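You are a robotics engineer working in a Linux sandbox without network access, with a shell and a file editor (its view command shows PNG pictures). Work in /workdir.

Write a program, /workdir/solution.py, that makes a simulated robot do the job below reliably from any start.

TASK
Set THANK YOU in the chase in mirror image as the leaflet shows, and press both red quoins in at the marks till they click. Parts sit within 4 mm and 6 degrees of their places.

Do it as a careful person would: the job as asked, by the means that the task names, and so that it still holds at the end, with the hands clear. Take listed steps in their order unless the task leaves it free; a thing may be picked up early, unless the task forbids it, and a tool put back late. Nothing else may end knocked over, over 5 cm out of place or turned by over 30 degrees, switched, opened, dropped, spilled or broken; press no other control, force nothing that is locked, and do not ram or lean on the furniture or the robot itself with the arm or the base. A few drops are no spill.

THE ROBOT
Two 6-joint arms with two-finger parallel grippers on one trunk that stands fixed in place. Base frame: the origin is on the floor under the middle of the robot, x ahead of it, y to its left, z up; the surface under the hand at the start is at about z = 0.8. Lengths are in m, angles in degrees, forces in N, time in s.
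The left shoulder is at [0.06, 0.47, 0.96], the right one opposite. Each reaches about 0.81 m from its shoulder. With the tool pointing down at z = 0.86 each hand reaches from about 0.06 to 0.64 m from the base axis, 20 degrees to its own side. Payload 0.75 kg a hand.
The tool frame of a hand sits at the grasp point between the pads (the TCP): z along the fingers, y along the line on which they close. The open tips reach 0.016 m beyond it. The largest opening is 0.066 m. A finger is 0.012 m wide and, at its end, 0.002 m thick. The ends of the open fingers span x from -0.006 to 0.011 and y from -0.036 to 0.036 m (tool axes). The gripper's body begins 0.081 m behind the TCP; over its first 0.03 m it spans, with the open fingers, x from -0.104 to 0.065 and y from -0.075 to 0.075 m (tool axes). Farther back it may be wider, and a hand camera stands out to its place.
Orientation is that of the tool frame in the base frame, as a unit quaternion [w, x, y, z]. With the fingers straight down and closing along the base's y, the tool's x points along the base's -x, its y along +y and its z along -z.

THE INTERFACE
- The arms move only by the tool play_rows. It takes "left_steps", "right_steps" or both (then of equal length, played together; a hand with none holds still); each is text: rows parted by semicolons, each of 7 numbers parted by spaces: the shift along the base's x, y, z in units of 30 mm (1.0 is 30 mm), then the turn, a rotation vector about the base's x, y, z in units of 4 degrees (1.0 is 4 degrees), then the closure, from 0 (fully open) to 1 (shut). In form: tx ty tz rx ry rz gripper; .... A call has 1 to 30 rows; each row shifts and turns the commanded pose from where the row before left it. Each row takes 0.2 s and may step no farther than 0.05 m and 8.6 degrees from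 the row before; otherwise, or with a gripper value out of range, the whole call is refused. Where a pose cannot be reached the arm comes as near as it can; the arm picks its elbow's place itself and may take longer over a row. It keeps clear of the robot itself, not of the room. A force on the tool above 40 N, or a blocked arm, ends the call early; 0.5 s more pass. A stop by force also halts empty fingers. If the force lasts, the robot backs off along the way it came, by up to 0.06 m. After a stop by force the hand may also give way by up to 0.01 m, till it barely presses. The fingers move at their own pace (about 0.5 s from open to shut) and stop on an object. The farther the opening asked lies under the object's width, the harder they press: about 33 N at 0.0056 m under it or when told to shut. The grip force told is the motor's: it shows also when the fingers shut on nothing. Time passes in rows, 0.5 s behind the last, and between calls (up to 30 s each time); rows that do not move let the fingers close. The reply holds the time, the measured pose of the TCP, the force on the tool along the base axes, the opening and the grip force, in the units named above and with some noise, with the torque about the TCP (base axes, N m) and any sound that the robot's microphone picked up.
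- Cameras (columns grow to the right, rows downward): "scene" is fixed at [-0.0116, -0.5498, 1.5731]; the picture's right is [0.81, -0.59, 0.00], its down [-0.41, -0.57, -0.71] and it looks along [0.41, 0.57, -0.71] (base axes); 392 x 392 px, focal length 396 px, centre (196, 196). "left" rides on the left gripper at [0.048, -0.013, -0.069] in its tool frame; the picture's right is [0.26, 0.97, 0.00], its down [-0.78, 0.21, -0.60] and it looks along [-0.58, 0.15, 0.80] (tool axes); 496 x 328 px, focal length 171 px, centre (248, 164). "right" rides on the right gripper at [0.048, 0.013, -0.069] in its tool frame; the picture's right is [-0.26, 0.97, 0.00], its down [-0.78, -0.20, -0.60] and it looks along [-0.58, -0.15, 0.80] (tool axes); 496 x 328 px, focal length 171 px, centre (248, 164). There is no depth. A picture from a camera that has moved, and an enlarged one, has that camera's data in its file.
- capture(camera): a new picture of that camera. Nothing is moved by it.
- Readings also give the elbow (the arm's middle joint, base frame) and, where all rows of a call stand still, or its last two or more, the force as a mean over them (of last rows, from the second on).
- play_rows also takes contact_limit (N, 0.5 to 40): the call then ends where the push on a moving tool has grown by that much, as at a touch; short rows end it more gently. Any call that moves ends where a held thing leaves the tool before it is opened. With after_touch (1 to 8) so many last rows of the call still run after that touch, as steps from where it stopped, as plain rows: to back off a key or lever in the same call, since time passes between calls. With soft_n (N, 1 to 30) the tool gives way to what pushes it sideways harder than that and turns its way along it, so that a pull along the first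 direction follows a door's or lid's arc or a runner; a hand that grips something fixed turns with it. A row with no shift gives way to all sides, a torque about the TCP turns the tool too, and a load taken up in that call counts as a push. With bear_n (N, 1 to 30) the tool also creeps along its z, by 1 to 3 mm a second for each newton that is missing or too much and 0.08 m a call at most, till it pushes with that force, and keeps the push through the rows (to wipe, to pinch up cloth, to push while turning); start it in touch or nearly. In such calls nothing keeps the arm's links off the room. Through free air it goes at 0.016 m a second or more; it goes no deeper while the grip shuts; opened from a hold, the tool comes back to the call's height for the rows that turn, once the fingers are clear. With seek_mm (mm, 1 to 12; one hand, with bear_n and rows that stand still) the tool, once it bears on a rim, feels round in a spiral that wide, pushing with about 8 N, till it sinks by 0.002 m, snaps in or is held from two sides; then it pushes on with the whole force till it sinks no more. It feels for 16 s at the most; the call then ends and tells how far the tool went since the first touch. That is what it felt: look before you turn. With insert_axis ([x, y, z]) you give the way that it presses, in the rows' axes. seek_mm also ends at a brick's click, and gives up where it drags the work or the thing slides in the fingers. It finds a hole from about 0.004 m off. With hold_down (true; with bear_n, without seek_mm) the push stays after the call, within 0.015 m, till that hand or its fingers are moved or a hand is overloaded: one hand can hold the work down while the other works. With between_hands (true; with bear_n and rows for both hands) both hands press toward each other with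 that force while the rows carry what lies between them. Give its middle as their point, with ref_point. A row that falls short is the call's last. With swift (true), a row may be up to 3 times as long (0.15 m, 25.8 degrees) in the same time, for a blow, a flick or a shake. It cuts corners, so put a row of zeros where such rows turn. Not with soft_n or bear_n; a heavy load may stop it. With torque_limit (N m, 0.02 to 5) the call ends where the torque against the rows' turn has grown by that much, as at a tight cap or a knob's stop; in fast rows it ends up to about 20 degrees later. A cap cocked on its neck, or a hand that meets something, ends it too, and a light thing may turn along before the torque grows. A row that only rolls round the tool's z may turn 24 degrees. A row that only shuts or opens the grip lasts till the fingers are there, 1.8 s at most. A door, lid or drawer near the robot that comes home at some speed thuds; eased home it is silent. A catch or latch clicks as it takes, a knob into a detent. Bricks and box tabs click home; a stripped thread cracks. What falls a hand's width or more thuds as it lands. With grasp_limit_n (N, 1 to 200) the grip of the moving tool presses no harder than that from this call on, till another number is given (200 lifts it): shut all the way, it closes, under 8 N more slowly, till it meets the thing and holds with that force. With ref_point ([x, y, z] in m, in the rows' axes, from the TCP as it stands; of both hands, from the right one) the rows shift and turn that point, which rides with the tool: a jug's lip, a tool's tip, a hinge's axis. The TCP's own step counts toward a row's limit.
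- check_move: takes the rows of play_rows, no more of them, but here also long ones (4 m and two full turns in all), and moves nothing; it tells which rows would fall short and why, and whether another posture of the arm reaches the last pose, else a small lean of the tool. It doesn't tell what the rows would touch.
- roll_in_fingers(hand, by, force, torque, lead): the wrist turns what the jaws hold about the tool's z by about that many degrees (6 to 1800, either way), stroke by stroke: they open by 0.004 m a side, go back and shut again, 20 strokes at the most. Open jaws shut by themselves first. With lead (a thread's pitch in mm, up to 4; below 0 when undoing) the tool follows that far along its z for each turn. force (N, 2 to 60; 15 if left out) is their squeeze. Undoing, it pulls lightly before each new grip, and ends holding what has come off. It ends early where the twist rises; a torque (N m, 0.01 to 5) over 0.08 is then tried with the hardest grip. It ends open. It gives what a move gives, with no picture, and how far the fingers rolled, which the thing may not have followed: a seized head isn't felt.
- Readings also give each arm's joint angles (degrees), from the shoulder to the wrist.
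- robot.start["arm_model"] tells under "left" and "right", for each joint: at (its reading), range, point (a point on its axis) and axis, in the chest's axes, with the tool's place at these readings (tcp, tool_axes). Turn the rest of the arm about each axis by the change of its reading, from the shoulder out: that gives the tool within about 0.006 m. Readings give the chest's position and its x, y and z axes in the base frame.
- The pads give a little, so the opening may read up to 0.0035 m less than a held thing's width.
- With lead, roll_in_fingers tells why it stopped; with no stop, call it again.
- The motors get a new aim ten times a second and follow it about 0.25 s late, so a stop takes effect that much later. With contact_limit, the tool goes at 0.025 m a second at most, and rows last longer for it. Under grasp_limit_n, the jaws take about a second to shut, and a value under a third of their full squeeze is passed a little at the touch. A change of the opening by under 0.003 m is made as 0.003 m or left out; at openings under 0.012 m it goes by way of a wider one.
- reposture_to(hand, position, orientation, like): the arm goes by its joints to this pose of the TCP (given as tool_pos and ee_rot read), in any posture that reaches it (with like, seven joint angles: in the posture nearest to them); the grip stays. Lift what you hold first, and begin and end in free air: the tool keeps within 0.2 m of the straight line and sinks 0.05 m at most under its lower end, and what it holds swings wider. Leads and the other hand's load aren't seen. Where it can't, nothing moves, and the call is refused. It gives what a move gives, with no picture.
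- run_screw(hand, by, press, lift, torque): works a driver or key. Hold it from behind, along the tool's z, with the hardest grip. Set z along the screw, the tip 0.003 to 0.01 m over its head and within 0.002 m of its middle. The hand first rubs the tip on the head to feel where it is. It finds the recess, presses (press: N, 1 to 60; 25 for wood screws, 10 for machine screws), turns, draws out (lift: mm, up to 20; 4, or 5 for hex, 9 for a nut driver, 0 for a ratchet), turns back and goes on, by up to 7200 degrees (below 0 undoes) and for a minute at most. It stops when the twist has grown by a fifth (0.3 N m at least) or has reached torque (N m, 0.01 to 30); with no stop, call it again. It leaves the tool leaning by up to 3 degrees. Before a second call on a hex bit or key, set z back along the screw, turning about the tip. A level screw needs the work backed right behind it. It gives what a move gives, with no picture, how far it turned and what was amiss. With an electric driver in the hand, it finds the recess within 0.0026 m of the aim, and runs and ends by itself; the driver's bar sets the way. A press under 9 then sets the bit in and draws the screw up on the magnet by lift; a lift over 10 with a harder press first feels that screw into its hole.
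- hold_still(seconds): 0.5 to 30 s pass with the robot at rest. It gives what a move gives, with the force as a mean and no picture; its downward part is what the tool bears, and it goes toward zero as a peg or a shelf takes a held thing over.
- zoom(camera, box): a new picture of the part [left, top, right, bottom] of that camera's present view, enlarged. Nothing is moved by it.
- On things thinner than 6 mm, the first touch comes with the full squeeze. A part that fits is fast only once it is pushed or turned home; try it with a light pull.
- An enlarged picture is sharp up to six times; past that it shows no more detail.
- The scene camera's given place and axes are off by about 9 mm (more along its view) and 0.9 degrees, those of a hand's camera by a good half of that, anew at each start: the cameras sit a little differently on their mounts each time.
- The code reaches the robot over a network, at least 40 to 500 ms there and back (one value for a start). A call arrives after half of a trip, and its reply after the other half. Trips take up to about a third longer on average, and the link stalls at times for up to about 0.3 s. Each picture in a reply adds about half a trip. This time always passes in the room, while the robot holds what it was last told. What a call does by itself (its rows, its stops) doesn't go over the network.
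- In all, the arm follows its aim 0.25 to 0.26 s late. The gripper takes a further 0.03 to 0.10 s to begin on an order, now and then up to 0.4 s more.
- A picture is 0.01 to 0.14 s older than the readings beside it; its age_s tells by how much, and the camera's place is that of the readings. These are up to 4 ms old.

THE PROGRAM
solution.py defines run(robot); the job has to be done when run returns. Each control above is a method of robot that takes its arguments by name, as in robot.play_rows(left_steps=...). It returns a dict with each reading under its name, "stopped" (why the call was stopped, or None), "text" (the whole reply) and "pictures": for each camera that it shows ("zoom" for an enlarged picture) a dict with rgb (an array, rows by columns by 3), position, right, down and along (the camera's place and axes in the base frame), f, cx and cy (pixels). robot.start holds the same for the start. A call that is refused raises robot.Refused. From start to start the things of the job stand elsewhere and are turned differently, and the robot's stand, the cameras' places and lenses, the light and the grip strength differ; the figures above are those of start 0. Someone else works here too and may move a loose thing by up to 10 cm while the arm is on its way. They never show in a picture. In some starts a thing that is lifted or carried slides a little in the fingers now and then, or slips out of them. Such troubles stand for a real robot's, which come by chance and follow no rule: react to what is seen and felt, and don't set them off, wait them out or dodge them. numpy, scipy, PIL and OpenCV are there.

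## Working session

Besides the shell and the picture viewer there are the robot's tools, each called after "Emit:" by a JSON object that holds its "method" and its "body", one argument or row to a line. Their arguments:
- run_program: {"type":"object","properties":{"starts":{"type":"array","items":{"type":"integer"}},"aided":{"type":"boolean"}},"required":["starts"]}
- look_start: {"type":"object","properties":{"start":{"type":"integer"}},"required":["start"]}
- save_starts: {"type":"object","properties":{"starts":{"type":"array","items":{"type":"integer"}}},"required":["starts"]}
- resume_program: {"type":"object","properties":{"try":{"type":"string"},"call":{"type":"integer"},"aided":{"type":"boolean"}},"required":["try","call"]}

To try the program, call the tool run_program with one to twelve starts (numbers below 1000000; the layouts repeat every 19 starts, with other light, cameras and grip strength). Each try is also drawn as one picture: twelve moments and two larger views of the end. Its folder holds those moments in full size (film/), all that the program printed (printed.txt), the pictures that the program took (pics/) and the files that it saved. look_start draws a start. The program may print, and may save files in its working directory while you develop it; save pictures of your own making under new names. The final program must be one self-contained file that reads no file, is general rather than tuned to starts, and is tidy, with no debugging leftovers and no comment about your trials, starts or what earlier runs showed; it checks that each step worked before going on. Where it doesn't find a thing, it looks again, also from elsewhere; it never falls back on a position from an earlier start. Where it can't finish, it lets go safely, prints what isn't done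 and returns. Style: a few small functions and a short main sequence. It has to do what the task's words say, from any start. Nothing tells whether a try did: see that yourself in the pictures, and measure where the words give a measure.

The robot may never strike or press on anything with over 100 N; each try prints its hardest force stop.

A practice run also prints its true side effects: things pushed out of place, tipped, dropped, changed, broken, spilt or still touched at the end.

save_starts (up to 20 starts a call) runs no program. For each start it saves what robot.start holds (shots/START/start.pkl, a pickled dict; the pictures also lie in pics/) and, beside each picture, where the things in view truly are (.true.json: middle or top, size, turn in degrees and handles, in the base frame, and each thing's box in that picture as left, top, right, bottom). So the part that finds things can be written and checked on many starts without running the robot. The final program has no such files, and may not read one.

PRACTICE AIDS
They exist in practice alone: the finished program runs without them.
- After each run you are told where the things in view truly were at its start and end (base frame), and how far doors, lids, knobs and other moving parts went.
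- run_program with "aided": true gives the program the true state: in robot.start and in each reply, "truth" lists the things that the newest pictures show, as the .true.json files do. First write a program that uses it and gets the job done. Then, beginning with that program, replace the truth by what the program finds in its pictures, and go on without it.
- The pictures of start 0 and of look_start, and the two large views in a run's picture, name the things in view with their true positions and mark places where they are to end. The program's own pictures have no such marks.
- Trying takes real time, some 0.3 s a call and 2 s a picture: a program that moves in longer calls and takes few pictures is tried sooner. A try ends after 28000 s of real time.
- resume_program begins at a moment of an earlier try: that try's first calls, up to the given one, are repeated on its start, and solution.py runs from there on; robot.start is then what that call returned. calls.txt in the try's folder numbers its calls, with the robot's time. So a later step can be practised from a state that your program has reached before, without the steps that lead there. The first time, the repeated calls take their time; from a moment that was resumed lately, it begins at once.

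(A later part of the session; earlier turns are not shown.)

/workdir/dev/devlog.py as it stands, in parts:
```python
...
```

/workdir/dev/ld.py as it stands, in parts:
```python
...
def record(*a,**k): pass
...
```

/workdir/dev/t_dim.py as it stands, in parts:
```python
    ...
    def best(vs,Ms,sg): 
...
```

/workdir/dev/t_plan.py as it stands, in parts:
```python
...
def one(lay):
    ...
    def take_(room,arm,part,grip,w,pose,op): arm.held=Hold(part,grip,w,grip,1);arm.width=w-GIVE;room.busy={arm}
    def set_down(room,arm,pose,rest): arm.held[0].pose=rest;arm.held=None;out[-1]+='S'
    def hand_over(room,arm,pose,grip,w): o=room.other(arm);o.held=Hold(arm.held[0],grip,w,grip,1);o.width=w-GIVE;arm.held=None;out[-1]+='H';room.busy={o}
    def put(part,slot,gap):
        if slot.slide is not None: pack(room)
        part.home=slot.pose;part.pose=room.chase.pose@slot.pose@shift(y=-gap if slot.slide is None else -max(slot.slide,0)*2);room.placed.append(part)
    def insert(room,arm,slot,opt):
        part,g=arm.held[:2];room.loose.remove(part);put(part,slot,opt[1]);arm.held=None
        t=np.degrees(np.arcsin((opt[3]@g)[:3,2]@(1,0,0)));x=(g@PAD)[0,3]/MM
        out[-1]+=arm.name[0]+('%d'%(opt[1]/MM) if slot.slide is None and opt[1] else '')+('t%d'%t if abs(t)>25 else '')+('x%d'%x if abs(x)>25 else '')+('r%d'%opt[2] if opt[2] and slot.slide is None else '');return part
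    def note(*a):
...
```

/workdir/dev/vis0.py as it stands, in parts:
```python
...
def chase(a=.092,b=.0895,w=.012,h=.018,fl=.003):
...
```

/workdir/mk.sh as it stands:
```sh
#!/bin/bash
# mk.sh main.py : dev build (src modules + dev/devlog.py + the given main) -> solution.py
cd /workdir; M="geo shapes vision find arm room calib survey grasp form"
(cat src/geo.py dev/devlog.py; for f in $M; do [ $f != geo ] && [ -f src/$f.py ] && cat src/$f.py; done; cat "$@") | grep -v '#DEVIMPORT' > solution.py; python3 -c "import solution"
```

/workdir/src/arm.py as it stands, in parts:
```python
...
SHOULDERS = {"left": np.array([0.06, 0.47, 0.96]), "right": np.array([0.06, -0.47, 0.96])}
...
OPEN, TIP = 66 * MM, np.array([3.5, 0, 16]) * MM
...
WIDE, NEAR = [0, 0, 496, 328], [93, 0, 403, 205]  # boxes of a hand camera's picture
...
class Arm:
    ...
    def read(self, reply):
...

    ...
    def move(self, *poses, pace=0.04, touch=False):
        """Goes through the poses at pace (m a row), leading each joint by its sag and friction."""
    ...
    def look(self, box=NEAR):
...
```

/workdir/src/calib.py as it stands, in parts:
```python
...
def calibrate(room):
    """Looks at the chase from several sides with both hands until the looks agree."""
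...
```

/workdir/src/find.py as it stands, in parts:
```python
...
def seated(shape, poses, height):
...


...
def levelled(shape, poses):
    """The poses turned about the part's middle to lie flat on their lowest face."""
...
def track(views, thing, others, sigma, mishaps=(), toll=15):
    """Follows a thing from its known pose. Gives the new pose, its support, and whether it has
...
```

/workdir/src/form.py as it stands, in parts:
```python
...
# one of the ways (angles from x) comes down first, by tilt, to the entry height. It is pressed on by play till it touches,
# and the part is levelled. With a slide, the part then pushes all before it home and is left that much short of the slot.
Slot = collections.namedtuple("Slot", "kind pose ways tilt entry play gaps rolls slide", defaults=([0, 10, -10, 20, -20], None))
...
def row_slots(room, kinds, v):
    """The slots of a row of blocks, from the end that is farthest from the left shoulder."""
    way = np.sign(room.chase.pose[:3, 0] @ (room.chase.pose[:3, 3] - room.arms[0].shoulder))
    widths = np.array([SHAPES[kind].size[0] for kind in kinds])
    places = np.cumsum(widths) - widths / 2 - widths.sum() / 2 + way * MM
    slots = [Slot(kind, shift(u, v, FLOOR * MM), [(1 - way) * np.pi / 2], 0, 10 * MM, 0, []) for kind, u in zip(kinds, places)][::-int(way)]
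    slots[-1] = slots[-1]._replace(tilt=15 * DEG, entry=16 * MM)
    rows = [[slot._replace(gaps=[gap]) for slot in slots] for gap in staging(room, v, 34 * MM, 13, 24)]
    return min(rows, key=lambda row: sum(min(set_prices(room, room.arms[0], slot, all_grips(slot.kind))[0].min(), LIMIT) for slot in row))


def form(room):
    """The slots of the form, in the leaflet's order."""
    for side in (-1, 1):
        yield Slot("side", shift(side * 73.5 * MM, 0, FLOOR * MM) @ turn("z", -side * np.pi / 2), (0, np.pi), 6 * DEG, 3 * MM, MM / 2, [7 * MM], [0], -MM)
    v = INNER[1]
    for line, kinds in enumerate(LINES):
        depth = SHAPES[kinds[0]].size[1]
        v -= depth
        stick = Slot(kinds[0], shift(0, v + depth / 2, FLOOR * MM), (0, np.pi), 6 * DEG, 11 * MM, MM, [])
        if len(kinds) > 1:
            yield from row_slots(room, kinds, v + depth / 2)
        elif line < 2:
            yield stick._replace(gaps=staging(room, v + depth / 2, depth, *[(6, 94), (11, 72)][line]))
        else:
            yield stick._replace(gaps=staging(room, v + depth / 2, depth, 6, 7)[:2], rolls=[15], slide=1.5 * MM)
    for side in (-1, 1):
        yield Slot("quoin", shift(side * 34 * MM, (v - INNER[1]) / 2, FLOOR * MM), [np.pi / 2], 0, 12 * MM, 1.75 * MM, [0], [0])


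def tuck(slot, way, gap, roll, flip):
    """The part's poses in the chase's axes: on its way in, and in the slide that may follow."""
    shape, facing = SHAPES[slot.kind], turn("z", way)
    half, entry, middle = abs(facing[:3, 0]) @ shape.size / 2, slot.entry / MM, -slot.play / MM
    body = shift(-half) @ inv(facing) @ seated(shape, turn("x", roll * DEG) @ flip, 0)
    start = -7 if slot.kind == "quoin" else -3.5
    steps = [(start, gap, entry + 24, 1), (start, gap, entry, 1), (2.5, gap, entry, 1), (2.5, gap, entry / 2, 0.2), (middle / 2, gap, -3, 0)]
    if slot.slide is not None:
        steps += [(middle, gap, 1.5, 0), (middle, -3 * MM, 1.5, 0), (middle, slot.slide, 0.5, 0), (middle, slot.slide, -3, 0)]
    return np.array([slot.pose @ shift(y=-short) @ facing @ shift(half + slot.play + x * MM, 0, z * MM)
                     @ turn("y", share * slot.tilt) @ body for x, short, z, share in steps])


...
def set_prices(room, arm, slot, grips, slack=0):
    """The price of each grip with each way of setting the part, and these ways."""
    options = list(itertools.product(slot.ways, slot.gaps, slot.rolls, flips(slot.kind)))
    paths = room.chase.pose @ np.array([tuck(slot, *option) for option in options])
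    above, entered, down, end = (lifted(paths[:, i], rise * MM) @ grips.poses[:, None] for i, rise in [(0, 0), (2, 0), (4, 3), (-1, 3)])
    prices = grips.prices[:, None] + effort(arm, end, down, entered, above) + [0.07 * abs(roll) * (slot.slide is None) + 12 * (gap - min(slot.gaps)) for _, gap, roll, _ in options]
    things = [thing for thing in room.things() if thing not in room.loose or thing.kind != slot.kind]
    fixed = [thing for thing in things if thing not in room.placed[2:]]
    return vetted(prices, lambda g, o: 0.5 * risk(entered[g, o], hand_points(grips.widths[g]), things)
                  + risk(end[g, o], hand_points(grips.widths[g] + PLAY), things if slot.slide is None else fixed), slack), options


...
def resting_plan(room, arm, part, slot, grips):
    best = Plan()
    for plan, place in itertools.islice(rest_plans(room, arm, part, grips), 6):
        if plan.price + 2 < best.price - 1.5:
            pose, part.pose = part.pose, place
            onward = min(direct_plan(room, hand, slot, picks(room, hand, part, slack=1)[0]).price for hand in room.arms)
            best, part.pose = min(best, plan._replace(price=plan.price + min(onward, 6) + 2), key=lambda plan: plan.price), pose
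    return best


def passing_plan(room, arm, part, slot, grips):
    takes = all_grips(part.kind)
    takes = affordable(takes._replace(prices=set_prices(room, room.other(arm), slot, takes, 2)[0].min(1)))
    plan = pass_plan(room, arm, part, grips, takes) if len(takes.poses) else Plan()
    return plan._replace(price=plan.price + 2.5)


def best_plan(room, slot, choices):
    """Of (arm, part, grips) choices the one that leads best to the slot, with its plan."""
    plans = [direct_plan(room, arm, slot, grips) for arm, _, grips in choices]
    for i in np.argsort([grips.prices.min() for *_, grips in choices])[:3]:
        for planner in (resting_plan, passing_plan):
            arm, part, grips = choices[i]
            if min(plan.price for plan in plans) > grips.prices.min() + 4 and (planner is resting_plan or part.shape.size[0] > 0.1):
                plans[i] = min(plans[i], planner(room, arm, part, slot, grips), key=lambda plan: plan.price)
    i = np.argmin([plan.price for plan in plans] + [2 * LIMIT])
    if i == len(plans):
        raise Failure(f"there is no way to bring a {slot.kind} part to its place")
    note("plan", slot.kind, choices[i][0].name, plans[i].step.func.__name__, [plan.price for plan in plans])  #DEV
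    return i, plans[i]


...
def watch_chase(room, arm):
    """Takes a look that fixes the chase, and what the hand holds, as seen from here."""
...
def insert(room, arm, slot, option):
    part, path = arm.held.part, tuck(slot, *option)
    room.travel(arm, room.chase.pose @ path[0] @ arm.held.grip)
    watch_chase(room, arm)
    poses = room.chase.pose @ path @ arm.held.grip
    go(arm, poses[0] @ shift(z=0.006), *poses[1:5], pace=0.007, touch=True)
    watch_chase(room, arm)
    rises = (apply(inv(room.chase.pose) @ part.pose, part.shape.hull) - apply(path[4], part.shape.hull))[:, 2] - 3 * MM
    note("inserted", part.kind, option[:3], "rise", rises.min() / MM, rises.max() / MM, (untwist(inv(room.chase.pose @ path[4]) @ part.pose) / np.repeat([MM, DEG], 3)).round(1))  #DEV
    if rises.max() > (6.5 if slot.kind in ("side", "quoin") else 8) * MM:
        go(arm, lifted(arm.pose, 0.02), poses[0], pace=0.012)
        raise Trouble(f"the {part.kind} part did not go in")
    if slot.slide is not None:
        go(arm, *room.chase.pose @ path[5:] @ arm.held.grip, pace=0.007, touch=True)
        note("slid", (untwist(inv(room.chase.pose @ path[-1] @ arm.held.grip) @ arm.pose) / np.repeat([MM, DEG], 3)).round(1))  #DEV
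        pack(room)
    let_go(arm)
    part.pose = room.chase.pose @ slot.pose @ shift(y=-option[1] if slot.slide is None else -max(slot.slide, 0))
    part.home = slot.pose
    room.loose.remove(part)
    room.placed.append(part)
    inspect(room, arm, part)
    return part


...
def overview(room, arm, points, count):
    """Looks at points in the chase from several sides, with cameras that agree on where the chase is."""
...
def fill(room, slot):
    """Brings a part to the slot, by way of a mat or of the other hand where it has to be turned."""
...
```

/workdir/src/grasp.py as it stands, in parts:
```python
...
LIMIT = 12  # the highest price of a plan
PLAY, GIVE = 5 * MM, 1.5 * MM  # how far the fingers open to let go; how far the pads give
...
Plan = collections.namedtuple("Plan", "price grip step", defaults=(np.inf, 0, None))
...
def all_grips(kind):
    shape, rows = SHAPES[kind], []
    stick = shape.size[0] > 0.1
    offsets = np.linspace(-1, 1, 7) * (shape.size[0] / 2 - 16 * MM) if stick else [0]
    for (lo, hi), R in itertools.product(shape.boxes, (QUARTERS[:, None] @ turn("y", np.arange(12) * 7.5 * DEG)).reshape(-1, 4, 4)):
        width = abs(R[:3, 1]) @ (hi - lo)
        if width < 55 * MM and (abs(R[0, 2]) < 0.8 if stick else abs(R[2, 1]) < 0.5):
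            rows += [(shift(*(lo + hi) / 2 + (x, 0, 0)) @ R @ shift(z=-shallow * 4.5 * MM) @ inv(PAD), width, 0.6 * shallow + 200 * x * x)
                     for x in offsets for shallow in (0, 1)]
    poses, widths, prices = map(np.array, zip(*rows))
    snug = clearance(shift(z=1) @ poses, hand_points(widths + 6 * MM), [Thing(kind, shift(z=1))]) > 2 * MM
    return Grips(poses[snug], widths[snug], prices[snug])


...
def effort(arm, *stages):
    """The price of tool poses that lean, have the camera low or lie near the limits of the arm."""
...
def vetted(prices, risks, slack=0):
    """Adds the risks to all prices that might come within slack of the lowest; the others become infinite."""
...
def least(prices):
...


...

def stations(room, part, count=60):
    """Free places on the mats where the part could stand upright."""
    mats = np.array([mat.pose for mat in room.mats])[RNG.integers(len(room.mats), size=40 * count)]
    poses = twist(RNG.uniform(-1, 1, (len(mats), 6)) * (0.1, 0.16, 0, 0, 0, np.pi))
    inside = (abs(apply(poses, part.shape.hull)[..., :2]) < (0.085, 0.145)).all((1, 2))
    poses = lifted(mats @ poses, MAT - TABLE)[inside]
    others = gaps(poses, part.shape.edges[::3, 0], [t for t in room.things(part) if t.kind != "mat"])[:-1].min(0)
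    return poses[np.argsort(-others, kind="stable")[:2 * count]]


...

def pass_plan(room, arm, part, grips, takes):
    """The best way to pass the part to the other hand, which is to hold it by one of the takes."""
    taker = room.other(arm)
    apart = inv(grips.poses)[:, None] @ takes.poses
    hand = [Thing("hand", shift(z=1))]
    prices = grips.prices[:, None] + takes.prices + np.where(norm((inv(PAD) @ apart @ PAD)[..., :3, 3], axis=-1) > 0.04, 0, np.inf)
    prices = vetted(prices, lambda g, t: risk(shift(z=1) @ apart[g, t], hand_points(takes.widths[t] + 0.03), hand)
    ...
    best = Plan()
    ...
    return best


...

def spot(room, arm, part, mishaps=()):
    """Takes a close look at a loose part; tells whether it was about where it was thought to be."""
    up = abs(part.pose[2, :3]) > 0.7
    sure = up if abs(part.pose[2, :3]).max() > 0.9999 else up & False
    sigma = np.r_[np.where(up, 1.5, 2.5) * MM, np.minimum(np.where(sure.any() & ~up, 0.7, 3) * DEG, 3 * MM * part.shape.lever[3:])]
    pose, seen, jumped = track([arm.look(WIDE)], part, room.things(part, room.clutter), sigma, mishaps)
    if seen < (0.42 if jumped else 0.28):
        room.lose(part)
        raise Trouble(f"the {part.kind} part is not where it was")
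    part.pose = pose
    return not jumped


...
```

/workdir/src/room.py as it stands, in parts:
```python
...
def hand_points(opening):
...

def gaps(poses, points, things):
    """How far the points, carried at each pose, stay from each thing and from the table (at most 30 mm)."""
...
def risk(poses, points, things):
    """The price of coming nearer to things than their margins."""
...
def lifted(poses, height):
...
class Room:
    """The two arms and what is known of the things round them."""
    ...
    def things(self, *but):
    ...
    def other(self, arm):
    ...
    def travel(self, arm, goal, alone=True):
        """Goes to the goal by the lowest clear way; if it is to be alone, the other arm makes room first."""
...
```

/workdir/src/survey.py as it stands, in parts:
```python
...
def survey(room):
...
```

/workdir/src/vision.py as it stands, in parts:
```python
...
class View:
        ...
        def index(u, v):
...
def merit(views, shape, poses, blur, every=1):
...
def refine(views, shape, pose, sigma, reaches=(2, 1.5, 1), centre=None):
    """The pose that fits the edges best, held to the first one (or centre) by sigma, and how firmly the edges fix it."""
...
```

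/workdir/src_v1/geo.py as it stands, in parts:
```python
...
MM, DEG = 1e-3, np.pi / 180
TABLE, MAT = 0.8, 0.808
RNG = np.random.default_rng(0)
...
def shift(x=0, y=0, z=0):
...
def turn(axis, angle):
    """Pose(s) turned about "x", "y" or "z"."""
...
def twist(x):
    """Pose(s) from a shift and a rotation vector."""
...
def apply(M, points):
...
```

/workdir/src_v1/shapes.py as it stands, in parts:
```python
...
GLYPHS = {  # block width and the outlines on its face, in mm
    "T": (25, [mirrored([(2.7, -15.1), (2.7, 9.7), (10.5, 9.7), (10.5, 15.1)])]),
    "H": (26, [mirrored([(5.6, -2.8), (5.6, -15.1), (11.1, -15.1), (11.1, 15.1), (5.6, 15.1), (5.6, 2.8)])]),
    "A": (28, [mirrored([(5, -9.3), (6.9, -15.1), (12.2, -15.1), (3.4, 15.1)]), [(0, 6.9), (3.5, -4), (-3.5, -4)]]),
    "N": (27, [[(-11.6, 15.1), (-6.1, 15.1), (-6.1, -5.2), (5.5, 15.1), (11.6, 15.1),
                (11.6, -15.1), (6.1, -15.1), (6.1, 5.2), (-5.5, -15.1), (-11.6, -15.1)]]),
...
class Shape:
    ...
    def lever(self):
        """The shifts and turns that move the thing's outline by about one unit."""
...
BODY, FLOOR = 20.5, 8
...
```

```bash
cd /workdir && python3 - <<'E'
def sub(f,a,b,n=1):
    s=open(f).read();assert s.count(a)>=1,(f,a);open(f,'w').write(s.replace(a,b) if n==0 else s.replace(a,b,n))
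f='src/grasp.py'
s=open(f).read()
a=s.index('def stations(');b=s.index('def pass_plan(')
s=s[:a]+'''def stations(room, arm, part, base):
    """Free places on the mats for the part at the base pose: the 50 with the most room that suit the arm best."""
    count, shape = 8000, part.shape
    mats = np.array([mat.pose for mat in room.mats])[RNG.integers(len(room.mats), size=count)]
    places = twist(RNG.uniform(-1, 1, (count, 6)) * (0.1, 0.16, 0, 0, 0, np.pi))
    places = lifted(mats @ places, MAT - TABLE)[(abs(apply(places @ base, shape.hull)[..., :2]) < (0.093, 0.15)).all((1, 2))]
    inward = arm.shoulder - places[:, :3, 3]
    suited = (((places @ base)[:, :3, 2] * inward).sum(1) > 0.6 * norm(inward, axis=1)) | (base[2, 2] > 0.5)  # a lying part shows its top to the arm
    space = gaps(places @ base, shape.edges[::3, 0], [thing for thing in room.things(part) if thing.kind != "mat"])[:-1].min(0)
    order = np.argsort(abs(norm(inward, axis=1) - 0.45) * RNG.random(len(places)) - 10 * space)
    return places[order[(suited & (space > 0.012))[order]][:50]]


def rest_plans(room, arm, part, grips, side):
    """Ways to set the part down on a mat so that it comes to rest turned by side, with that pose; the cheapest first."""
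    shape = part.shape
    base, size = seated(shape, side @ shift(*-shape.middle), 0), abs(side[:3, :3]) @ shape.size
    places, shares = stations(room, arm, part, base), np.array([0, 0.25, 0.45, 0.6, 0.72, -0.25, -0.45, -0.6, -0.72])
    tips = np.minimum(np.arctan2(size[1::-1], size[2]), 60 * DEG) * (size[1::-1] < 0.04)
    leans = seated(shape, np.r_[turn("x", shares * tips[0]), turn("y", shares * tips[1])] @ base, 0)
    keep = np.argsort(grips.prices)[:150]
    poses = (places[:, None] @ leans)[:, :, None] @ grips.poses[keep]
    prices = effort(arm, poses, lifted(poses, 0.03)) + grips.prices[keep] + 2.5 * np.tile(shares, 2)[:, None] ** 2
    prices = vetted(prices, lambda s, k, g: risk(poses[s, k, g], hand_points(grips.widths[keep[g]] + 3 * PLAY), room.things(part)), 1)
    for s in sorted(np.flatnonzero((prices < LIMIT).any((1, 2))), key=lambda s: prices[s].min()):
        k, g = least(prices[s])
        yield Plan(prices[s, k, g], keep[g], functools.partial(set_down, room, arm, places[s] @ leans[k], places[s] @ base)), places[s] @ base


'''+s[b:]
open(f,'w').write(s)
sub(f,"0.6 * shallow + 200 * x * x","0.6 * shallow + 300 * x * x")
sub(f,'''    sure = up if abs(part.pose[2, :3]).max() > 0.9999 else up & False
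    sigma = np.r_[np.where(up, 1.5, 2.5) * MM, np.minimum(np.where(sure.any() & ~up, 0.7, 3) * DEG, 3 * MM * part.shape.lever[3:])]
    pose, seen, jumped = track([arm.look(WIDE)], part, room.things(part, room.clutter), sigma, mishaps)
''','''    level = abs(part.pose[2, :3]).max() > 0.9999
    sigma = np.r_[np.where(up, 1.5, 2.5) * MM, np.minimum(np.where(level & ~up, 0.7, 3) * DEG, 3 * MM * part.shape.lever[3:])]
    view = arm.look(WIDE)
    pose, seen, jumped = track([view], part, room.things(part, room.clutter), sigma, mishaps)
''')
sub(f,'''    part.pose = pose
    return not jumped
''','''    part.pose = pose
    return not (part.kind in GLYPHS and misread(room, view, part) or jumped)
''')
sub(f,'''def spot(room''','''def misread(room, view, part):
    """Tells whether a block is another of the loose ones, or lies the other way round, and puts that right."""
    view = copy.copy(view)
    guesses = [(other, part.pose @ turn("z", angle)) for other in [part] + room.loose if other.kind in GLYPHS for angle in (0, np.pi)]
    merits = [merit([view], other.shape, refine([view], other.shape, pose, MM * other.shape.lever)[0][None], 0.7 * MM)[0] for other, pose in guesses]
    note("glyph", part.kind, merits[0], [(o.kind, round(m - merits[0])) for (o, _), m in zip(guesses, merits) if m > merits[0] - 5 and o.kind != part.kind], merits[1] - merits[0])  #DEV
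    if max(merits) < merits[0] + 20:
        return False
    other, part.pose = guesses[np.argmax(merits)]
    part.kind, other.kind = other.kind, part.kind
    return True


def spot(room''')
sub(f,"    view = copy.copy(view)\n    guesses","    guesses")
f='src/form.py'
sub(f,'''    return min(rows, key=lambda row: sum(min(set_prices(room, room.arms[0], slot, all_grips(slot.kind))[0].min(), LIMIT) for slot in row))
''','''    return min(rows, key=lambda row: sum(min(set_prices(room, room.arms[0], slot, all_grips(slot.kind))[0].min(), LIMIT) + 20 * slot.gaps[0] for slot in row))
''')
sub(f,"MM / 2, [7 * MM], [0], -MM)","MM / 2, [7 * MM], [0, 10, 18], 0)")
sub(f,'''stick = Slot(kinds[0], shift(0, v + depth / 2, FLOOR * MM), (0, np.pi), 6 * DEG''','''stick = Slot(kinds[0], shift(0, v + depth / 2, FLOOR * MM), loose_sides(room), 6 * DEG''')
sub(f,"rolls=[15], slide=1.5 * MM)","rolls=[15], slide=15)")
sub(f,'''def form(room):''','''def loose_sides(room):
    """The ways in which a stick's first end may point: toward a side stick that isn't yet against its wall, else either."""
    plays = [(inv(part.pose) @ room.chase.pose @ part.home)[1, 3] for part in room.placed[:2]]
    return (0, np.pi) if max(plays) < MM else [np.pi * (1 - np.argmax(plays))]


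def form(room):''')
sub(f,"# and the part is levelled. With a slide, the part then pushes all before it home and is left that much short of the slot.","# and the part is levelled. With slide (the roll that suits it best), the part then pushes all before it home.")
sub(f,'''        steps += [(middle, gap, 1.5, 0), (middle, -3 * MM, 1.5, 0), (middle, slot.slide, 0.5, 0), (middle, slot.slide, -3, 0)]
''','''        spare = 1.5 * MM if roll else -MM  # a leaning stick needs room to right itself
        steps += [(middle, gap, 1.5, 0), (middle, -3 * MM, 1.5, 0), (middle, spare, 0.5, 0), (middle, spare, -3, 0)]
''')
sub(f,"[0.07 * abs(roll) * (slot.slide is None) + 12 * (gap - min(slot.gaps)) for _, gap, roll, _ in options]","[(0.07 * abs(roll) if slot.slide is None else 0.4 * abs(roll - slot.slide)) + 20 * (gap - min(slot.gaps)) for _, gap, roll, _ in options]")
sub(f,"shift(y=-option[1] if slot.slide is None else -max(slot.slide, 0))","shift(y=-option[1] if slot.slide is None else -0.1 * MM * option[2])")
sub(f,"itertools.islice(rest_plans(room, arm, part, grips), 6)","itertools.islice(rest_plans(room, arm, part, grips, np.eye(4)), 6)")
sub(f,"plan.price + min(onward, 6) + 2)","plan.price + min(onward, 8) + 2)")
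sub(f,'''def passing_plan(''','''def turning_plan(room, arm, part, slot, grips):
    """A way to lay the part on its side, from where it can be stood up."""
    sides = [turn("y", np.pi / 2) @ turn("z", angle * DEG) for angle in ((0, 90, 180, 270) if part.kind in GLYPHS else (90, 270))]
    plans = [plan for side in sides for plan, _ in itertools.islice(rest_plans(room, arm, part, grips, side), 1)]
    plan = min(plans + [Plan()], key=lambda plan: plan.price)
    return plan._replace(price=plan.price + 8)


def passing_plan(''')
sub(f,'''        for planner in (resting_plan, passing_plan):
            arm, part, grips = choices[i]
            if min(plan.price for plan in plans) > grips.prices.min() + 4 and (planner is resting_plan or part.shape.size[0] > 0.1):
''','''        arm, part, grips = choices[i]
        for planner, extra in [(resting_plan, 4), (passing_plan, 4 if part.shape.size[0] > 0.1 else np.inf), (turning_plan, 9)]:
            if min(plan.price for plan in plans) > grips.prices.min() + extra:
''')
sub('dev/t_plan.py',"-max(slot.slide,0)*2","-slot.slide*.2*MM")
sub('dev/t_plan.py',"out[-1]+='S'","out[-1]+='S' if rest[2,2]>.5 else 'L'")
sub('dev/t_plan.py',"if opt[2] and slot.slide is None else","if opt[2] and not slot.slide else")
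E
rm tmp/fail*; time python3 dev/t_plan.py "range(19)" 4
```

```text
1 si:(5)(4)Hlx40 si:rx40 bo:r42t-29r10 sp:r56r10 T:l70t29r10 H:l70r10 A:l70r10 N:l70r10 K:l70 sp:r he:l24t37 Y:(6)Sl24 O:l24 U:l24 he:l24 sp:r bo:r bl:r qu:l qu:l
0 si:l si:(5)(4)Hlx40 bo:r42x-33r20 sp:r56t-29x-33r10 T:l70 H:l70 A:l70 N:l70 K:l70 sp:rx-33 he:l16 Y:l16 O:l16 U:l16 he:l16t-29r20 sp:r bo:Hlx-33 bl:r qu:l qu:l
3 si:lx-61 si:r bo:r10t-29 sp:r28 T:l41 H:l41 A:l41 N:l41 K:l41 sp:r he:l15 Y:l15 O:l15 U:l15 he:l15 sp:r bo:r bl:r qu:l qu:l
2 si:(5)Hl si:r bo:r14t-29x33 sp:r32t-29 T:l45 H:l45 A:l45 N:l45 K:l45 sp:r he:l15 Y:l15 O:l15 U:l15 he:l15 sp:r bo:r bl:r qu:(8)(8)Ll qu:(8)(6)Sl
5 si:lx-40 si:rx-61 bo:r38t-29x33 sp:r57t-29 T:l70 H:l70 A:l70 N:l70 K:l70 sp:r he:l15 Y:l15 O:l15 U:Sl15 he:(6)(4)Sl15 sp:r bo:FAIL bl:rx-33 qu:l qu:l
4 si:(10)(10)S(10)(10)S(10)(10)S(10)(10)S(10)(10)S(10)(10)S(10)(10)SFAIL si:(4)rx61 bo:r10t-29 sp:r29t-29x33 K:(5)l54t-37r10 N:l54t-29r10 A:l54t-37 H:l54t-29 T:l54r10 sp:Hlt-29x-33 he:l24t-37r10 U:(6)(5)Sl24t-37 O:l24t-29 Y:(5)Sl24t-29 he:l24r20 sp:FAIL bo:(4)Hl bl:Hlx33 qu:(9)(8)Ll qu:(10)(8)Ll
6 si:l si:(5)(4)Hlx-40 bo:l10t-29 sp:l29t-29 K:l42 N:l42 A:l42t-37r10 H:l42 T:l42 sp:Hlt-29 he:l15 U:l15t-37r10 O:l15 Y:l15 he:l15 sp:Hlt-37 bo:(5)lt-45 bl:(5)(5)Hlx33 qu:(8)(8)Ll qu:(8)(8)Ll
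7 si:(6)(5)Hlx-40 si:rx-61 bo:r42t-29x33r10 sp:r57x-33r10 T:l70t29r10 H:l70t29r10 A:l70r20 N:l70r10 K:l70r10 sp:(6)rx-34 he:l24t29r10 Y:l24t45 O:l24t29 U:l24 he:l24r10 sp:(5)r bo:r bl:r qu:l qu:(8)(8)Ll
9 si:(5)(4)Hlx40 si:r bo:r10 sp:r29 T:l45 H:l45 A:l45 N:l45t29 K:l45 sp:r he:l19 Y:l19 O:l19 U:l19 he:l19 sp:(5)Hl bo:r bl:r qu:l qu:(7)(7)Sl
8 si:(5)rx62 si:r bo:r10 sp:r29 K:l46t-29 N:l46 A:l46 H:l46 T:l46r20 sp:Hlx-33 he:l20r10 U:(4)Sl20 O:l20 Y:l20 he:(9)(8)L(4)(4)Sl20 sp:Hlx-33 bo:(4)Hl bl:Hl qu:l qu:l
10 si:(5)Hl si:r bo:r10 sp:r28 T:l45 H:l45 A:l45 N:l45 K:l45 sp:r he:l19 Y:l19 O:l19 U:l19 he:l19 sp:r bo:r bl:r qu:l qu:l
12 si:(6)(6)Hlx-41 si:rx61 bo:r38x33r20 sp:r57t-29r10 T:l70r20 H:l70t29r10 A:l70r10 N:l70r10 K:l70r20 sp:rx33 he:l20t37r10 Y:l20t45r10 O:l20t29r10 U:l20t29 he:l20r10 sp:r bo:r bl:r qu:l qu:(7)(5)Sl
11 si:(5)Hl si:(6)(5)Hlx40 bo:Hl10x-33 sp:r57t-29x33r20 T:l70 H:l70 A:l70r10 N:l70 K:l70 sp:rt-37x33 he:l15 Y:l15 O:l15 U:l15 he:l15 sp:Hlx33 bo:rt-29x33 bl:rt-29 qu:l qu:(8)(8)L(5)Sl
13 si:(5)(5)Hlx-40 si:rx-41 bo:r42t-29x-33r10 sp:r56t-29r10 T:l69r20 H:l69r10 A:l69t37r10 N:l69r10 K:l69r10 sp:rt-29 he:l15r20 Y:l15t29r10 O:l15r10 U:l15r10 he:l15r20 sp:rx33 bo:r bl:r qu:l qu:(8)(8)Ll
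14 si:(5)(4)Hlx-40 si:rx-61 bo:r42t-29x33r10 sp:r56t-29r10 T:(5)Sl73t29 H:l73 A:l73t29 N:l73 K:l73 sp:rt-29 he:l23t29 Y:FAIL O:l23 U:l23 he:l23 sp:r bo:Hlx-33 bl:r qu:(8)(8)Ll qu:(9)(8)Ll
15 si:(5)(4)rr10 si:r bo:r10 sp:r29 T:l49t29 H:l49r10 A:l49 N:l49 K:l49r20 sp:r he:l23t37 Y:l23t29 O:l23 U:l23 he:(9)(8)L(5)(5)Sl23 sp:r bo:r bl:r qu:l qu:l
16 si:(5)(4)Hlx-40 si:rx-40 bo:r14t-37x-33 sp:r37t-29 T:l54 H:l54 A:(5)l54r10 N:l54 K:l54 sp:r he:l20 Y:l20 O:l20 U:l20 he:l20 sp:rx-33 bo:r bl:r qu:l qu:(5)Sl
18 si:r si:r bo:r10 sp:r29 T:l46r10 H:l46 A:Sl46 N:l46 K:l46 sp:r he:l20 Y:l20 O:l20 U:l20 he:l20 sp:r bo:r bl:r qu:l qu:l
17 si:(6)(6)Hlx-61 si:(5)rx62 bo:(5)r42t-29x33r20 sp:r56x-33r20 T:l70t37r10 H:l70t37r10 A:Sl70t29r10 N:l70r10 K:(5)(5)Sl70r20 sp:rt-37 he:l16t37r10 Y:l16t29r10 O:l16t29r10 U:l16r20 he:l16r20 sp:rx-33 bo:Hlx33 bl:r qu:l qu:(7)(5)Sl
real	2m5.785s
user	4m2.741s
sys	0m3.275s
```

```bash
cd /workdir && cat > dev/m3.py <<'E'
def press_test(room,part):
    arm=room.arms[0];arm.opening=0
    T=[shift(0,0,34.3*MM)@turn('z',y*DEG)@turn('y',np.pi+t*DEG)@shift(*-TIP) for y in range(0,360,30) for t in (0,10,-10,20,-20,30,-30)]
    P=part.pose@np.array(T);P=P[np.argmin(effort(arm,P,lifted(P,.03)))];off=inv(room.chase.pose)@P
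    room.travel(arm,lifted(P,.03));watch_chase(room,arm);P=room.chase.pose@off
    arm.move(lifted(P,.008),lifted(P,-.001),pace=.008,touch=True)
    note('press at',P[:3,2],(arm.pose-P)[:3,3]/MM,arm.reply['left_wrist_force'],arm.reply['text'].count('click'))
    for n in (8,16,30):
        r=arm.robot.play_rows(left_steps=';'.join(['0 0 0 0 0 0 1']*15),bear_n=n);arm.aim=arm.read(r)
        note('press',n,(arm.pose-P)[:3,3]/MM,r['stopped'],[l for l in r['text'].split('\n') if not l.startswith(('right','chest','left_e','left_j','left_t','left_g','left_wi'))]);arm.look(WIDE)
        if 'click' in r['text']: break
    arm.moves=0;arm.move(lifted(arm.pose,.04));arm.look(WIDE)
def run(robot):
    room=Room(robot)
    record('start',start={k:v for k,v in robot.start.items() if k!='pictures'},pics=[robot.start['pictures'][h] for h in SHOULDERS])
    try:
        calibrate(room)
        note('cal',room.chase.pose[:3,3],[a.errors for a in room.arms]);record('cal',chase=room.chase.pose)
        survey(room)
        for slot in form(room):
            note('=====',slot.kind,len(room.placed))
            fill(room,slot)
        for part in room.placed[-2:]: press_test(room,part)
    except Exception as e: note(traceback.format_exc());print('error',e)
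    try: overview(room,room.arms[0],apply(room.chase.pose,room.chase.shape.hull),2)
    except Exception: pass
    print(len(room.placed),round(time.time()-_T0))
E
./mk.sh dev/m3.py
```

```text
(no output)
```

Emit:
{"method": "run_program", "body": {
  "starts": [114,115,116,117,122,123,124,132],
  "aided": true
}}

```text
start 114: the program ran to its end; ended at 1321 s after 504 calls; force stops 0; side effects: none; picture: runs/018_start114/film.png
truly, at the start (base frame, m): printing chase middle [0.43, 0.12, 0.809], turned -90.0 degrees; letter t block middle [0.522, 0.422, 0.82], turned 91.0 degrees; letter a block middle [0.313, 0.475, 0.816], turned 52.0 degrees; letter n block middle [0.373, 0.239, 0.816], turned 85.0 degrees; letter k block middle [0.316, 0.579, 0.816], turned 28.0 degrees; heart block middle [0.541, 0.363, 0.817], turned 140.0 degrees; letter y block middle [0.342, 0.295, 0.82], turned -149.0 degrees; letter o block middle [0.458, 0.265, 0.82], turned -172.0 degrees; letter u block middle [0.382, 0.421, 0.82], turned 28.0 degrees; heart block middle [0.312, 0.383, 0.815], turned 171.0 degrees; long side stick middle [0.358, -0.02, 0.809], turned -164.0 degrees; long side stick middle [0.435, -0.253, 0.817], turned 5.0 degrees; diamond border middle [0.298, -0.233, 0.806], turned -94.0 degrees; diamond border middle [0.471, -0.327, 0.82], turned -172.0 degrees; pale spacer stick middle [0.422, -0.094, 0.817], turned 5.0 degrees; pale spacer stick middle [0.515, -0.07, 0.817], turned -85.0 degrees
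truly, at the end (base frame, m): printing chase middle [0.461, 0.112, 0.809], turned -90.0 degrees; letter t block middle [0.499, 0.059, 0.82], turned -90.0 degrees; letter h block middle [0.499, 0.084, 0.82], turned 90.0 degrees; letter a block middle [0.499, 0.112, 0.82], turned -90.0 degrees; letter n block middle [0.499, 0.14, 0.82], turned -90.0 degrees; letter k block middle [0.499, 0.166, 0.82], turned -90.0 degrees; heart block middle [0.452, 0.166, 0.82], turned -90.0 degrees; letter y block middle [0.455, 0.086, 0.82], turned -90.0 degrees; letter o block middle [0.453, 0.113, 0.82], turned 90.0 degrees; letter u block middle [0.452, 0.14, 0.82], turned -90.0 degrees; heart block middle [0.451, 0.058, 0.82], turned -90.0 degrees; long side stick middle [0.461, 0.185, 0.817], turned 0.0 degrees; long side stick middle [0.462, 0.038, 0.817], turned -180.0 degrees; diamond border middle [0.296, -0.232, 0.806], turned -96.0 degrees; diamond border middle [0.532, 0.112, 0.82], turned -90.0 degrees; pale spacer stick middle [0.521, 0.112, 0.817], turned 90.0 degrees
error no border part got to its place
16 2150

start 115: the program ran to its end; ended at 1398 s after 519 calls; force stops 0; side effects: type quoin1 is still touched; picture: runs/018_start115/film.png
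truly, at the start (base frame, m): printing chase middle [0.507, 0.004, 0.809], turned -87.0 degrees; letter t block middle [0.587, 0.295, 0.82], turned -91.0 degrees; letter h block middle [0.511, 0.458, 0.82], turned -155.0 degrees; letter a block middle [0.421, 0.171, 0.818], turned 104.0 degrees; letter n block middle [0.537, 0.203, 0.82], turned 160.0 degrees; letter k block middle [0.431, 0.312, 0.82], turned -104.0 degrees; heart block middle [0.487, 0.199, 0.82], turned -84.0 degrees; letter y block middle [0.646, 0.182, 0.816], turned -163.0 degrees; letter o block middle [0.555, 0.141, 0.817], turned 19.0 degrees; letter u block middle [0.539, 0.368, 0.82], turned 26.0 degrees; heart block middle [0.422, 0.243, 0.818], turned 64.0 degrees; long side stick middle [0.53, -0.13, 0.817], turned 0.0 degrees; long side stick middle [0.53, -0.33, 0.817], turned 0.0 degrees; diamond border middle [0.53, -0.21, 0.82], turned 0.0 degrees; diamond border middle [0.463, -0.426, 0.82], turned 27.0 degrees; pale spacer stick middle [0.472, -0.182, 0.817], turned 179.0 degrees
truly, at the end (base frame, m): printing chase middle [0.512, 0.007, 0.809], turned -87.0 degrees; letter t block middle [0.553, -0.044, 0.82], turned -87.0 degrees; letter h block middle [0.552, -0.018, 0.82], turned -87.0 degrees; letter a block middle [0.55, 0.009, 0.82], turned -87.0 degrees; letter n block middle [0.549, 0.036, 0.82], turned 93.0 degrees; letter k block middle [0.548, 0.063, 0.82], turned -87.0 degrees; letter y block middle [0.508, -0.019, 0.82], turned -87.0 degrees; letter o block middle [0.506, 0.008, 0.82], turned -87.0 degrees; letter u block middle [0.505, 0.035, 0.82], turned -87.0 degrees; heart block middle [0.504, 0.061, 0.82], turned -87.0 degrees; long side stick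 middle [0.509, 0.081, 0.817], turned -177.0 degrees; long side stick middle [0.516, -0.066, 0.817], turned -177.0 degrees; diamond border middle [0.465, 0.004, 0.82], turned 93.0 degrees; diamond border middle [0.584, 0.012, 0.82], turned -87.0 degrees; pale spacer stick middle [0.572, 0.011, 0.817], turned -87.0 degrees; pale spacer stick middle [0.528, 0.009, 0.817], turned 93.0 degrees
error no quoin part got to its place
18 2408

start 116: the program ran to its end; ended at 1595 s after 550 calls; force stops 0; side effects: type quoin1 is still touched; picture: runs/018_start116/film.png
truly, at the start (base frame, m): printing chase middle [0.411, 0.066, 0.809], turned -90.0 degrees; letter t block middle [0.386, 0.275, 0.82], turned 92.0 degrees; letter h block middle [0.361, 0.519, 0.82], turned 21.0 degrees; letter a block middle [0.546, 0.522, 0.815], turned 15.0 degrees; letter n block middle [0.375, 0.214, 0.82], turned 6.0 degrees; letter k block middle [0.438, 0.448, 0.82], turned 6.0 degrees; heart block middle [0.42, 0.527, 0.818], turned 4.0 degrees; letter y block middle [0.315, 0.196, 0.816], turned -18.0 degrees; letter o block middle [0.544, 0.402, 0.817], turned 130.0 degrees; letter u block middle [0.503, 0.467, 0.82], turned 71.0 degrees; heart block middle [0.437, 0.222, 0.82], turned -145.0 degrees; long side stick middle [0.43, -0.112, 0.817], turned -3.0 degrees; long side stick middle [0.42, -0.312, 0.817], turned -3.0 degrees; diamond border middle [0.426, -0.192, 0.82], turned -3.0 degrees; diamond border middle [0.415, -0.392, 0.82], turned -3.0 degrees; pale spacer stick middle [0.328, -0.148, 0.817], turned 86.0 degrees
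truly, at the end (base frame, m): printing chase middle [0.413, 0.066, 0.809], turned -89.0 degrees; letter t block middle [0.451, 0.014, 0.82], turned -89.0 degrees; letter h block middle [0.451, 0.04, 0.82], turned -89.0 degrees; letter a block middle [0.451, 0.067, 0.82], turned -89.0 degrees; letter n block middle [0.45, 0.094, 0.82], turned -89.0 degrees; letter k block middle [0.45, 0.121, 0.82], turned -89.0 degrees; heart block middle [0.406, 0.12, 0.82], turned -89.0 degrees; letter y block middle [0.407, 0.041, 0.82], turned -89.0 degrees; letter o block middle [0.407, 0.068, 0.82], turned 91.0 degrees; letter u block middle [0.406, 0.094, 0.82], turned -89.0 degrees; heart block middle [0.407, 0.014, 0.82], turned -89.0 degrees; long side stick middle [0.412, 0.14, 0.817], turned -179.0 degrees; long side stick middle [0.414, -0.007, 0.817], turned -179.0 degrees; diamond border middle [0.373, 0.065, 0.82], turned 91.0 degrees; diamond border middle [0.484, 0.068, 0.82], turned -89.0 degrees; pale spacer stick middle [0.473, 0.068, 0.817], turned -89.0 degrees
error no quoin part got to its place
19 2453

start 117: the program ran to its end; ended at 1063 s after 410 calls; force stops 0; side effects: type quoin1 is still touched; picture: runs/018_start117/film.png
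truly, at the start (base frame, m): printing chase middle [0.388, 0.067, 0.809], turned -91.0 degrees; letter t block middle [0.496, 0.455, 0.819], turned 169.0 degrees; letter h block middle [0.497, 0.394, 0.816], turned 160.0 degrees; letter a block middle [0.378, 0.533, 0.817], turned 58.0 degrees; letter n block middle [0.456, 0.512, 0.82], turned -19.0 degrees; letter k block middle [0.455, 0.336, 0.82], turned -139.0 degrees; heart block middle [0.324, 0.219, 0.82], turned -119.0 degrees; letter y block middle [0.266, 0.328, 0.817], turned -71.0 degrees; letter o block middle [0.38, 0.292, 0.82], turned -64.0 degrees; letter u block middle [0.377, 0.377, 0.82], turned 77.0 degrees; heart block middle [0.358, 0.474, 0.82], turned -75.0 degrees; long side stick middle [0.283, -0.144, 0.817], turned -92.0 degrees; long side stick middle [0.367, -0.274, 0.817], turned -5.0 degrees; diamond border middle [0.377, -0.154, 0.82], turned -5.0 degrees; diamond border middle [0.36, -0.353, 0.82], turned -5.0 degrees; pale spacer stick middle [0.38, -0.114, 0.817], turned -5.0 degrees
truly, at the end (base frame, m): printing chase middle [0.39, 0.068, 0.809], turned -90.0 degrees; letter t block middle [0.427, 0.015, 0.82], turned -90.0 degrees; letter h block middle [0.428, 0.041, 0.82], turned 90.0 degrees; letter a block middle [0.428, 0.068, 0.82], turned -90.0 degrees; letter n block middle [0.428, 0.095, 0.82], turned -90.0 degrees; letter k block middle [0.428, 0.122, 0.82], turned -90.0 degrees; heart block middle [0.383, 0.016, 0.82], turned -90.0 degrees; letter y block middle [0.384, 0.043, 0.82], turned -90.0 degrees; letter o block middle [0.384, 0.07, 0.82], turned -90.0 degrees; letter u block middle [0.384, 0.096, 0.82], turned -90.0 degrees; heart block middle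 [0.384, 0.122, 0.82], turned -90.0 degrees; long side stick middle [0.391, 0.141, 0.817], turned 0.0 degrees; long side stick middle [0.389, -0.005, 0.817], turned 180.0 degrees; diamond border middle [0.35, 0.069, 0.82], turned -90.0 degrees; diamond border middle [0.461, 0.068, 0.82], turned -90.0 degrees; pale spacer stick middle [0.406, 0.069, 0.817], turned -90.0 degrees
error no quoin part got to its place
18 1992

start 122: the program ran to its end; ended at 1425 s after 529 calls; force stops 1, the hardest at 40 N; side effects: none; picture: runs/018_start122/film.png
truly, at the start (base frame, m): printing chase middle [0.458, 0.015, 0.809], turned 174.0 degrees; letter t block middle [0.574, 0.292, 0.82], turned -40.0 degrees; letter h block middle [0.409, 0.198, 0.82], turned -3.0 degrees; letter a block middle [0.461, 0.274, 0.82], turned -19.0 degrees; letter n block middle [0.473, 0.459, 0.82], turned -24.0 degrees; letter k block middle [0.488, 0.348, 0.82], turned -94.0 degrees; heart block middle [0.509, 0.226, 0.82], turned -6.0 degrees; letter y block middle [0.4, 0.325, 0.82], turned 129.0 degrees; letter o block middle [0.505, 0.158, 0.819], turned -147.0 degrees; letter u block middle [0.609, 0.453, 0.814], turned 78.0 degrees; heart block middle [0.614, 0.239, 0.813], turned 14.0 degrees; long side stick middle [0.48, -0.13, 0.817], turned 0.0 degrees; long side stick middle [0.48, -0.33, 0.817], turned 0.0 degrees; diamond border middle [0.369, -0.309, 0.812], turned -91.0 degrees; diamond border middle [0.447, -0.446, 0.816], turned 164.0 degrees; pale spacer stick middle [0.42, -0.163, 0.817], turned -2.0 degrees
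truly, at the end (base frame, m): printing chase middle [0.465, 0.005, 0.809], turned 174.0 degrees; letter t block middle [0.407, -0.027, 0.82], turned 174.0 degrees; letter h block middle [0.433, -0.03, 0.82], turned 174.0 degrees; letter a block middle [0.46, -0.033, 0.82], turned 174.0 degrees; letter n block middle [0.487, -0.035, 0.82], turned 174.0 degrees; letter k block middle [0.513, -0.038, 0.82], turned 174.0 degrees; heart block middle [0.518, 0.006, 0.82], turned 174.0 degrees; letter y block middle [0.439, 0.014, 0.82], turned 174.0 degrees; letter o block middle [0.466, 0.011, 0.82], turned 174.0 degrees; letter u block middle [0.492, 0.008, 0.82], turned 174.0 degrees; heart block middle [0.413, 0.017, 0.82], turned 174.0 degrees; long side stick middle [0.538, -0.003, 0.817], turned 84.0 degrees; long side stick middle [0.391, 0.013, 0.817], turned -96.0 degrees; diamond border middle [0.47, 0.044, 0.82], turned 174.0 degrees; diamond border middle [0.457, -0.066, 0.82], turned -6.0 degrees; pale spacer stick middle [0.458, -0.055, 0.817], turned 174.0 degrees
20 2374

start 123: the simulator could not run this start; take another

start 124: the simulator could not run this start; take another

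start 132: the simulator could not run this start; take another
```

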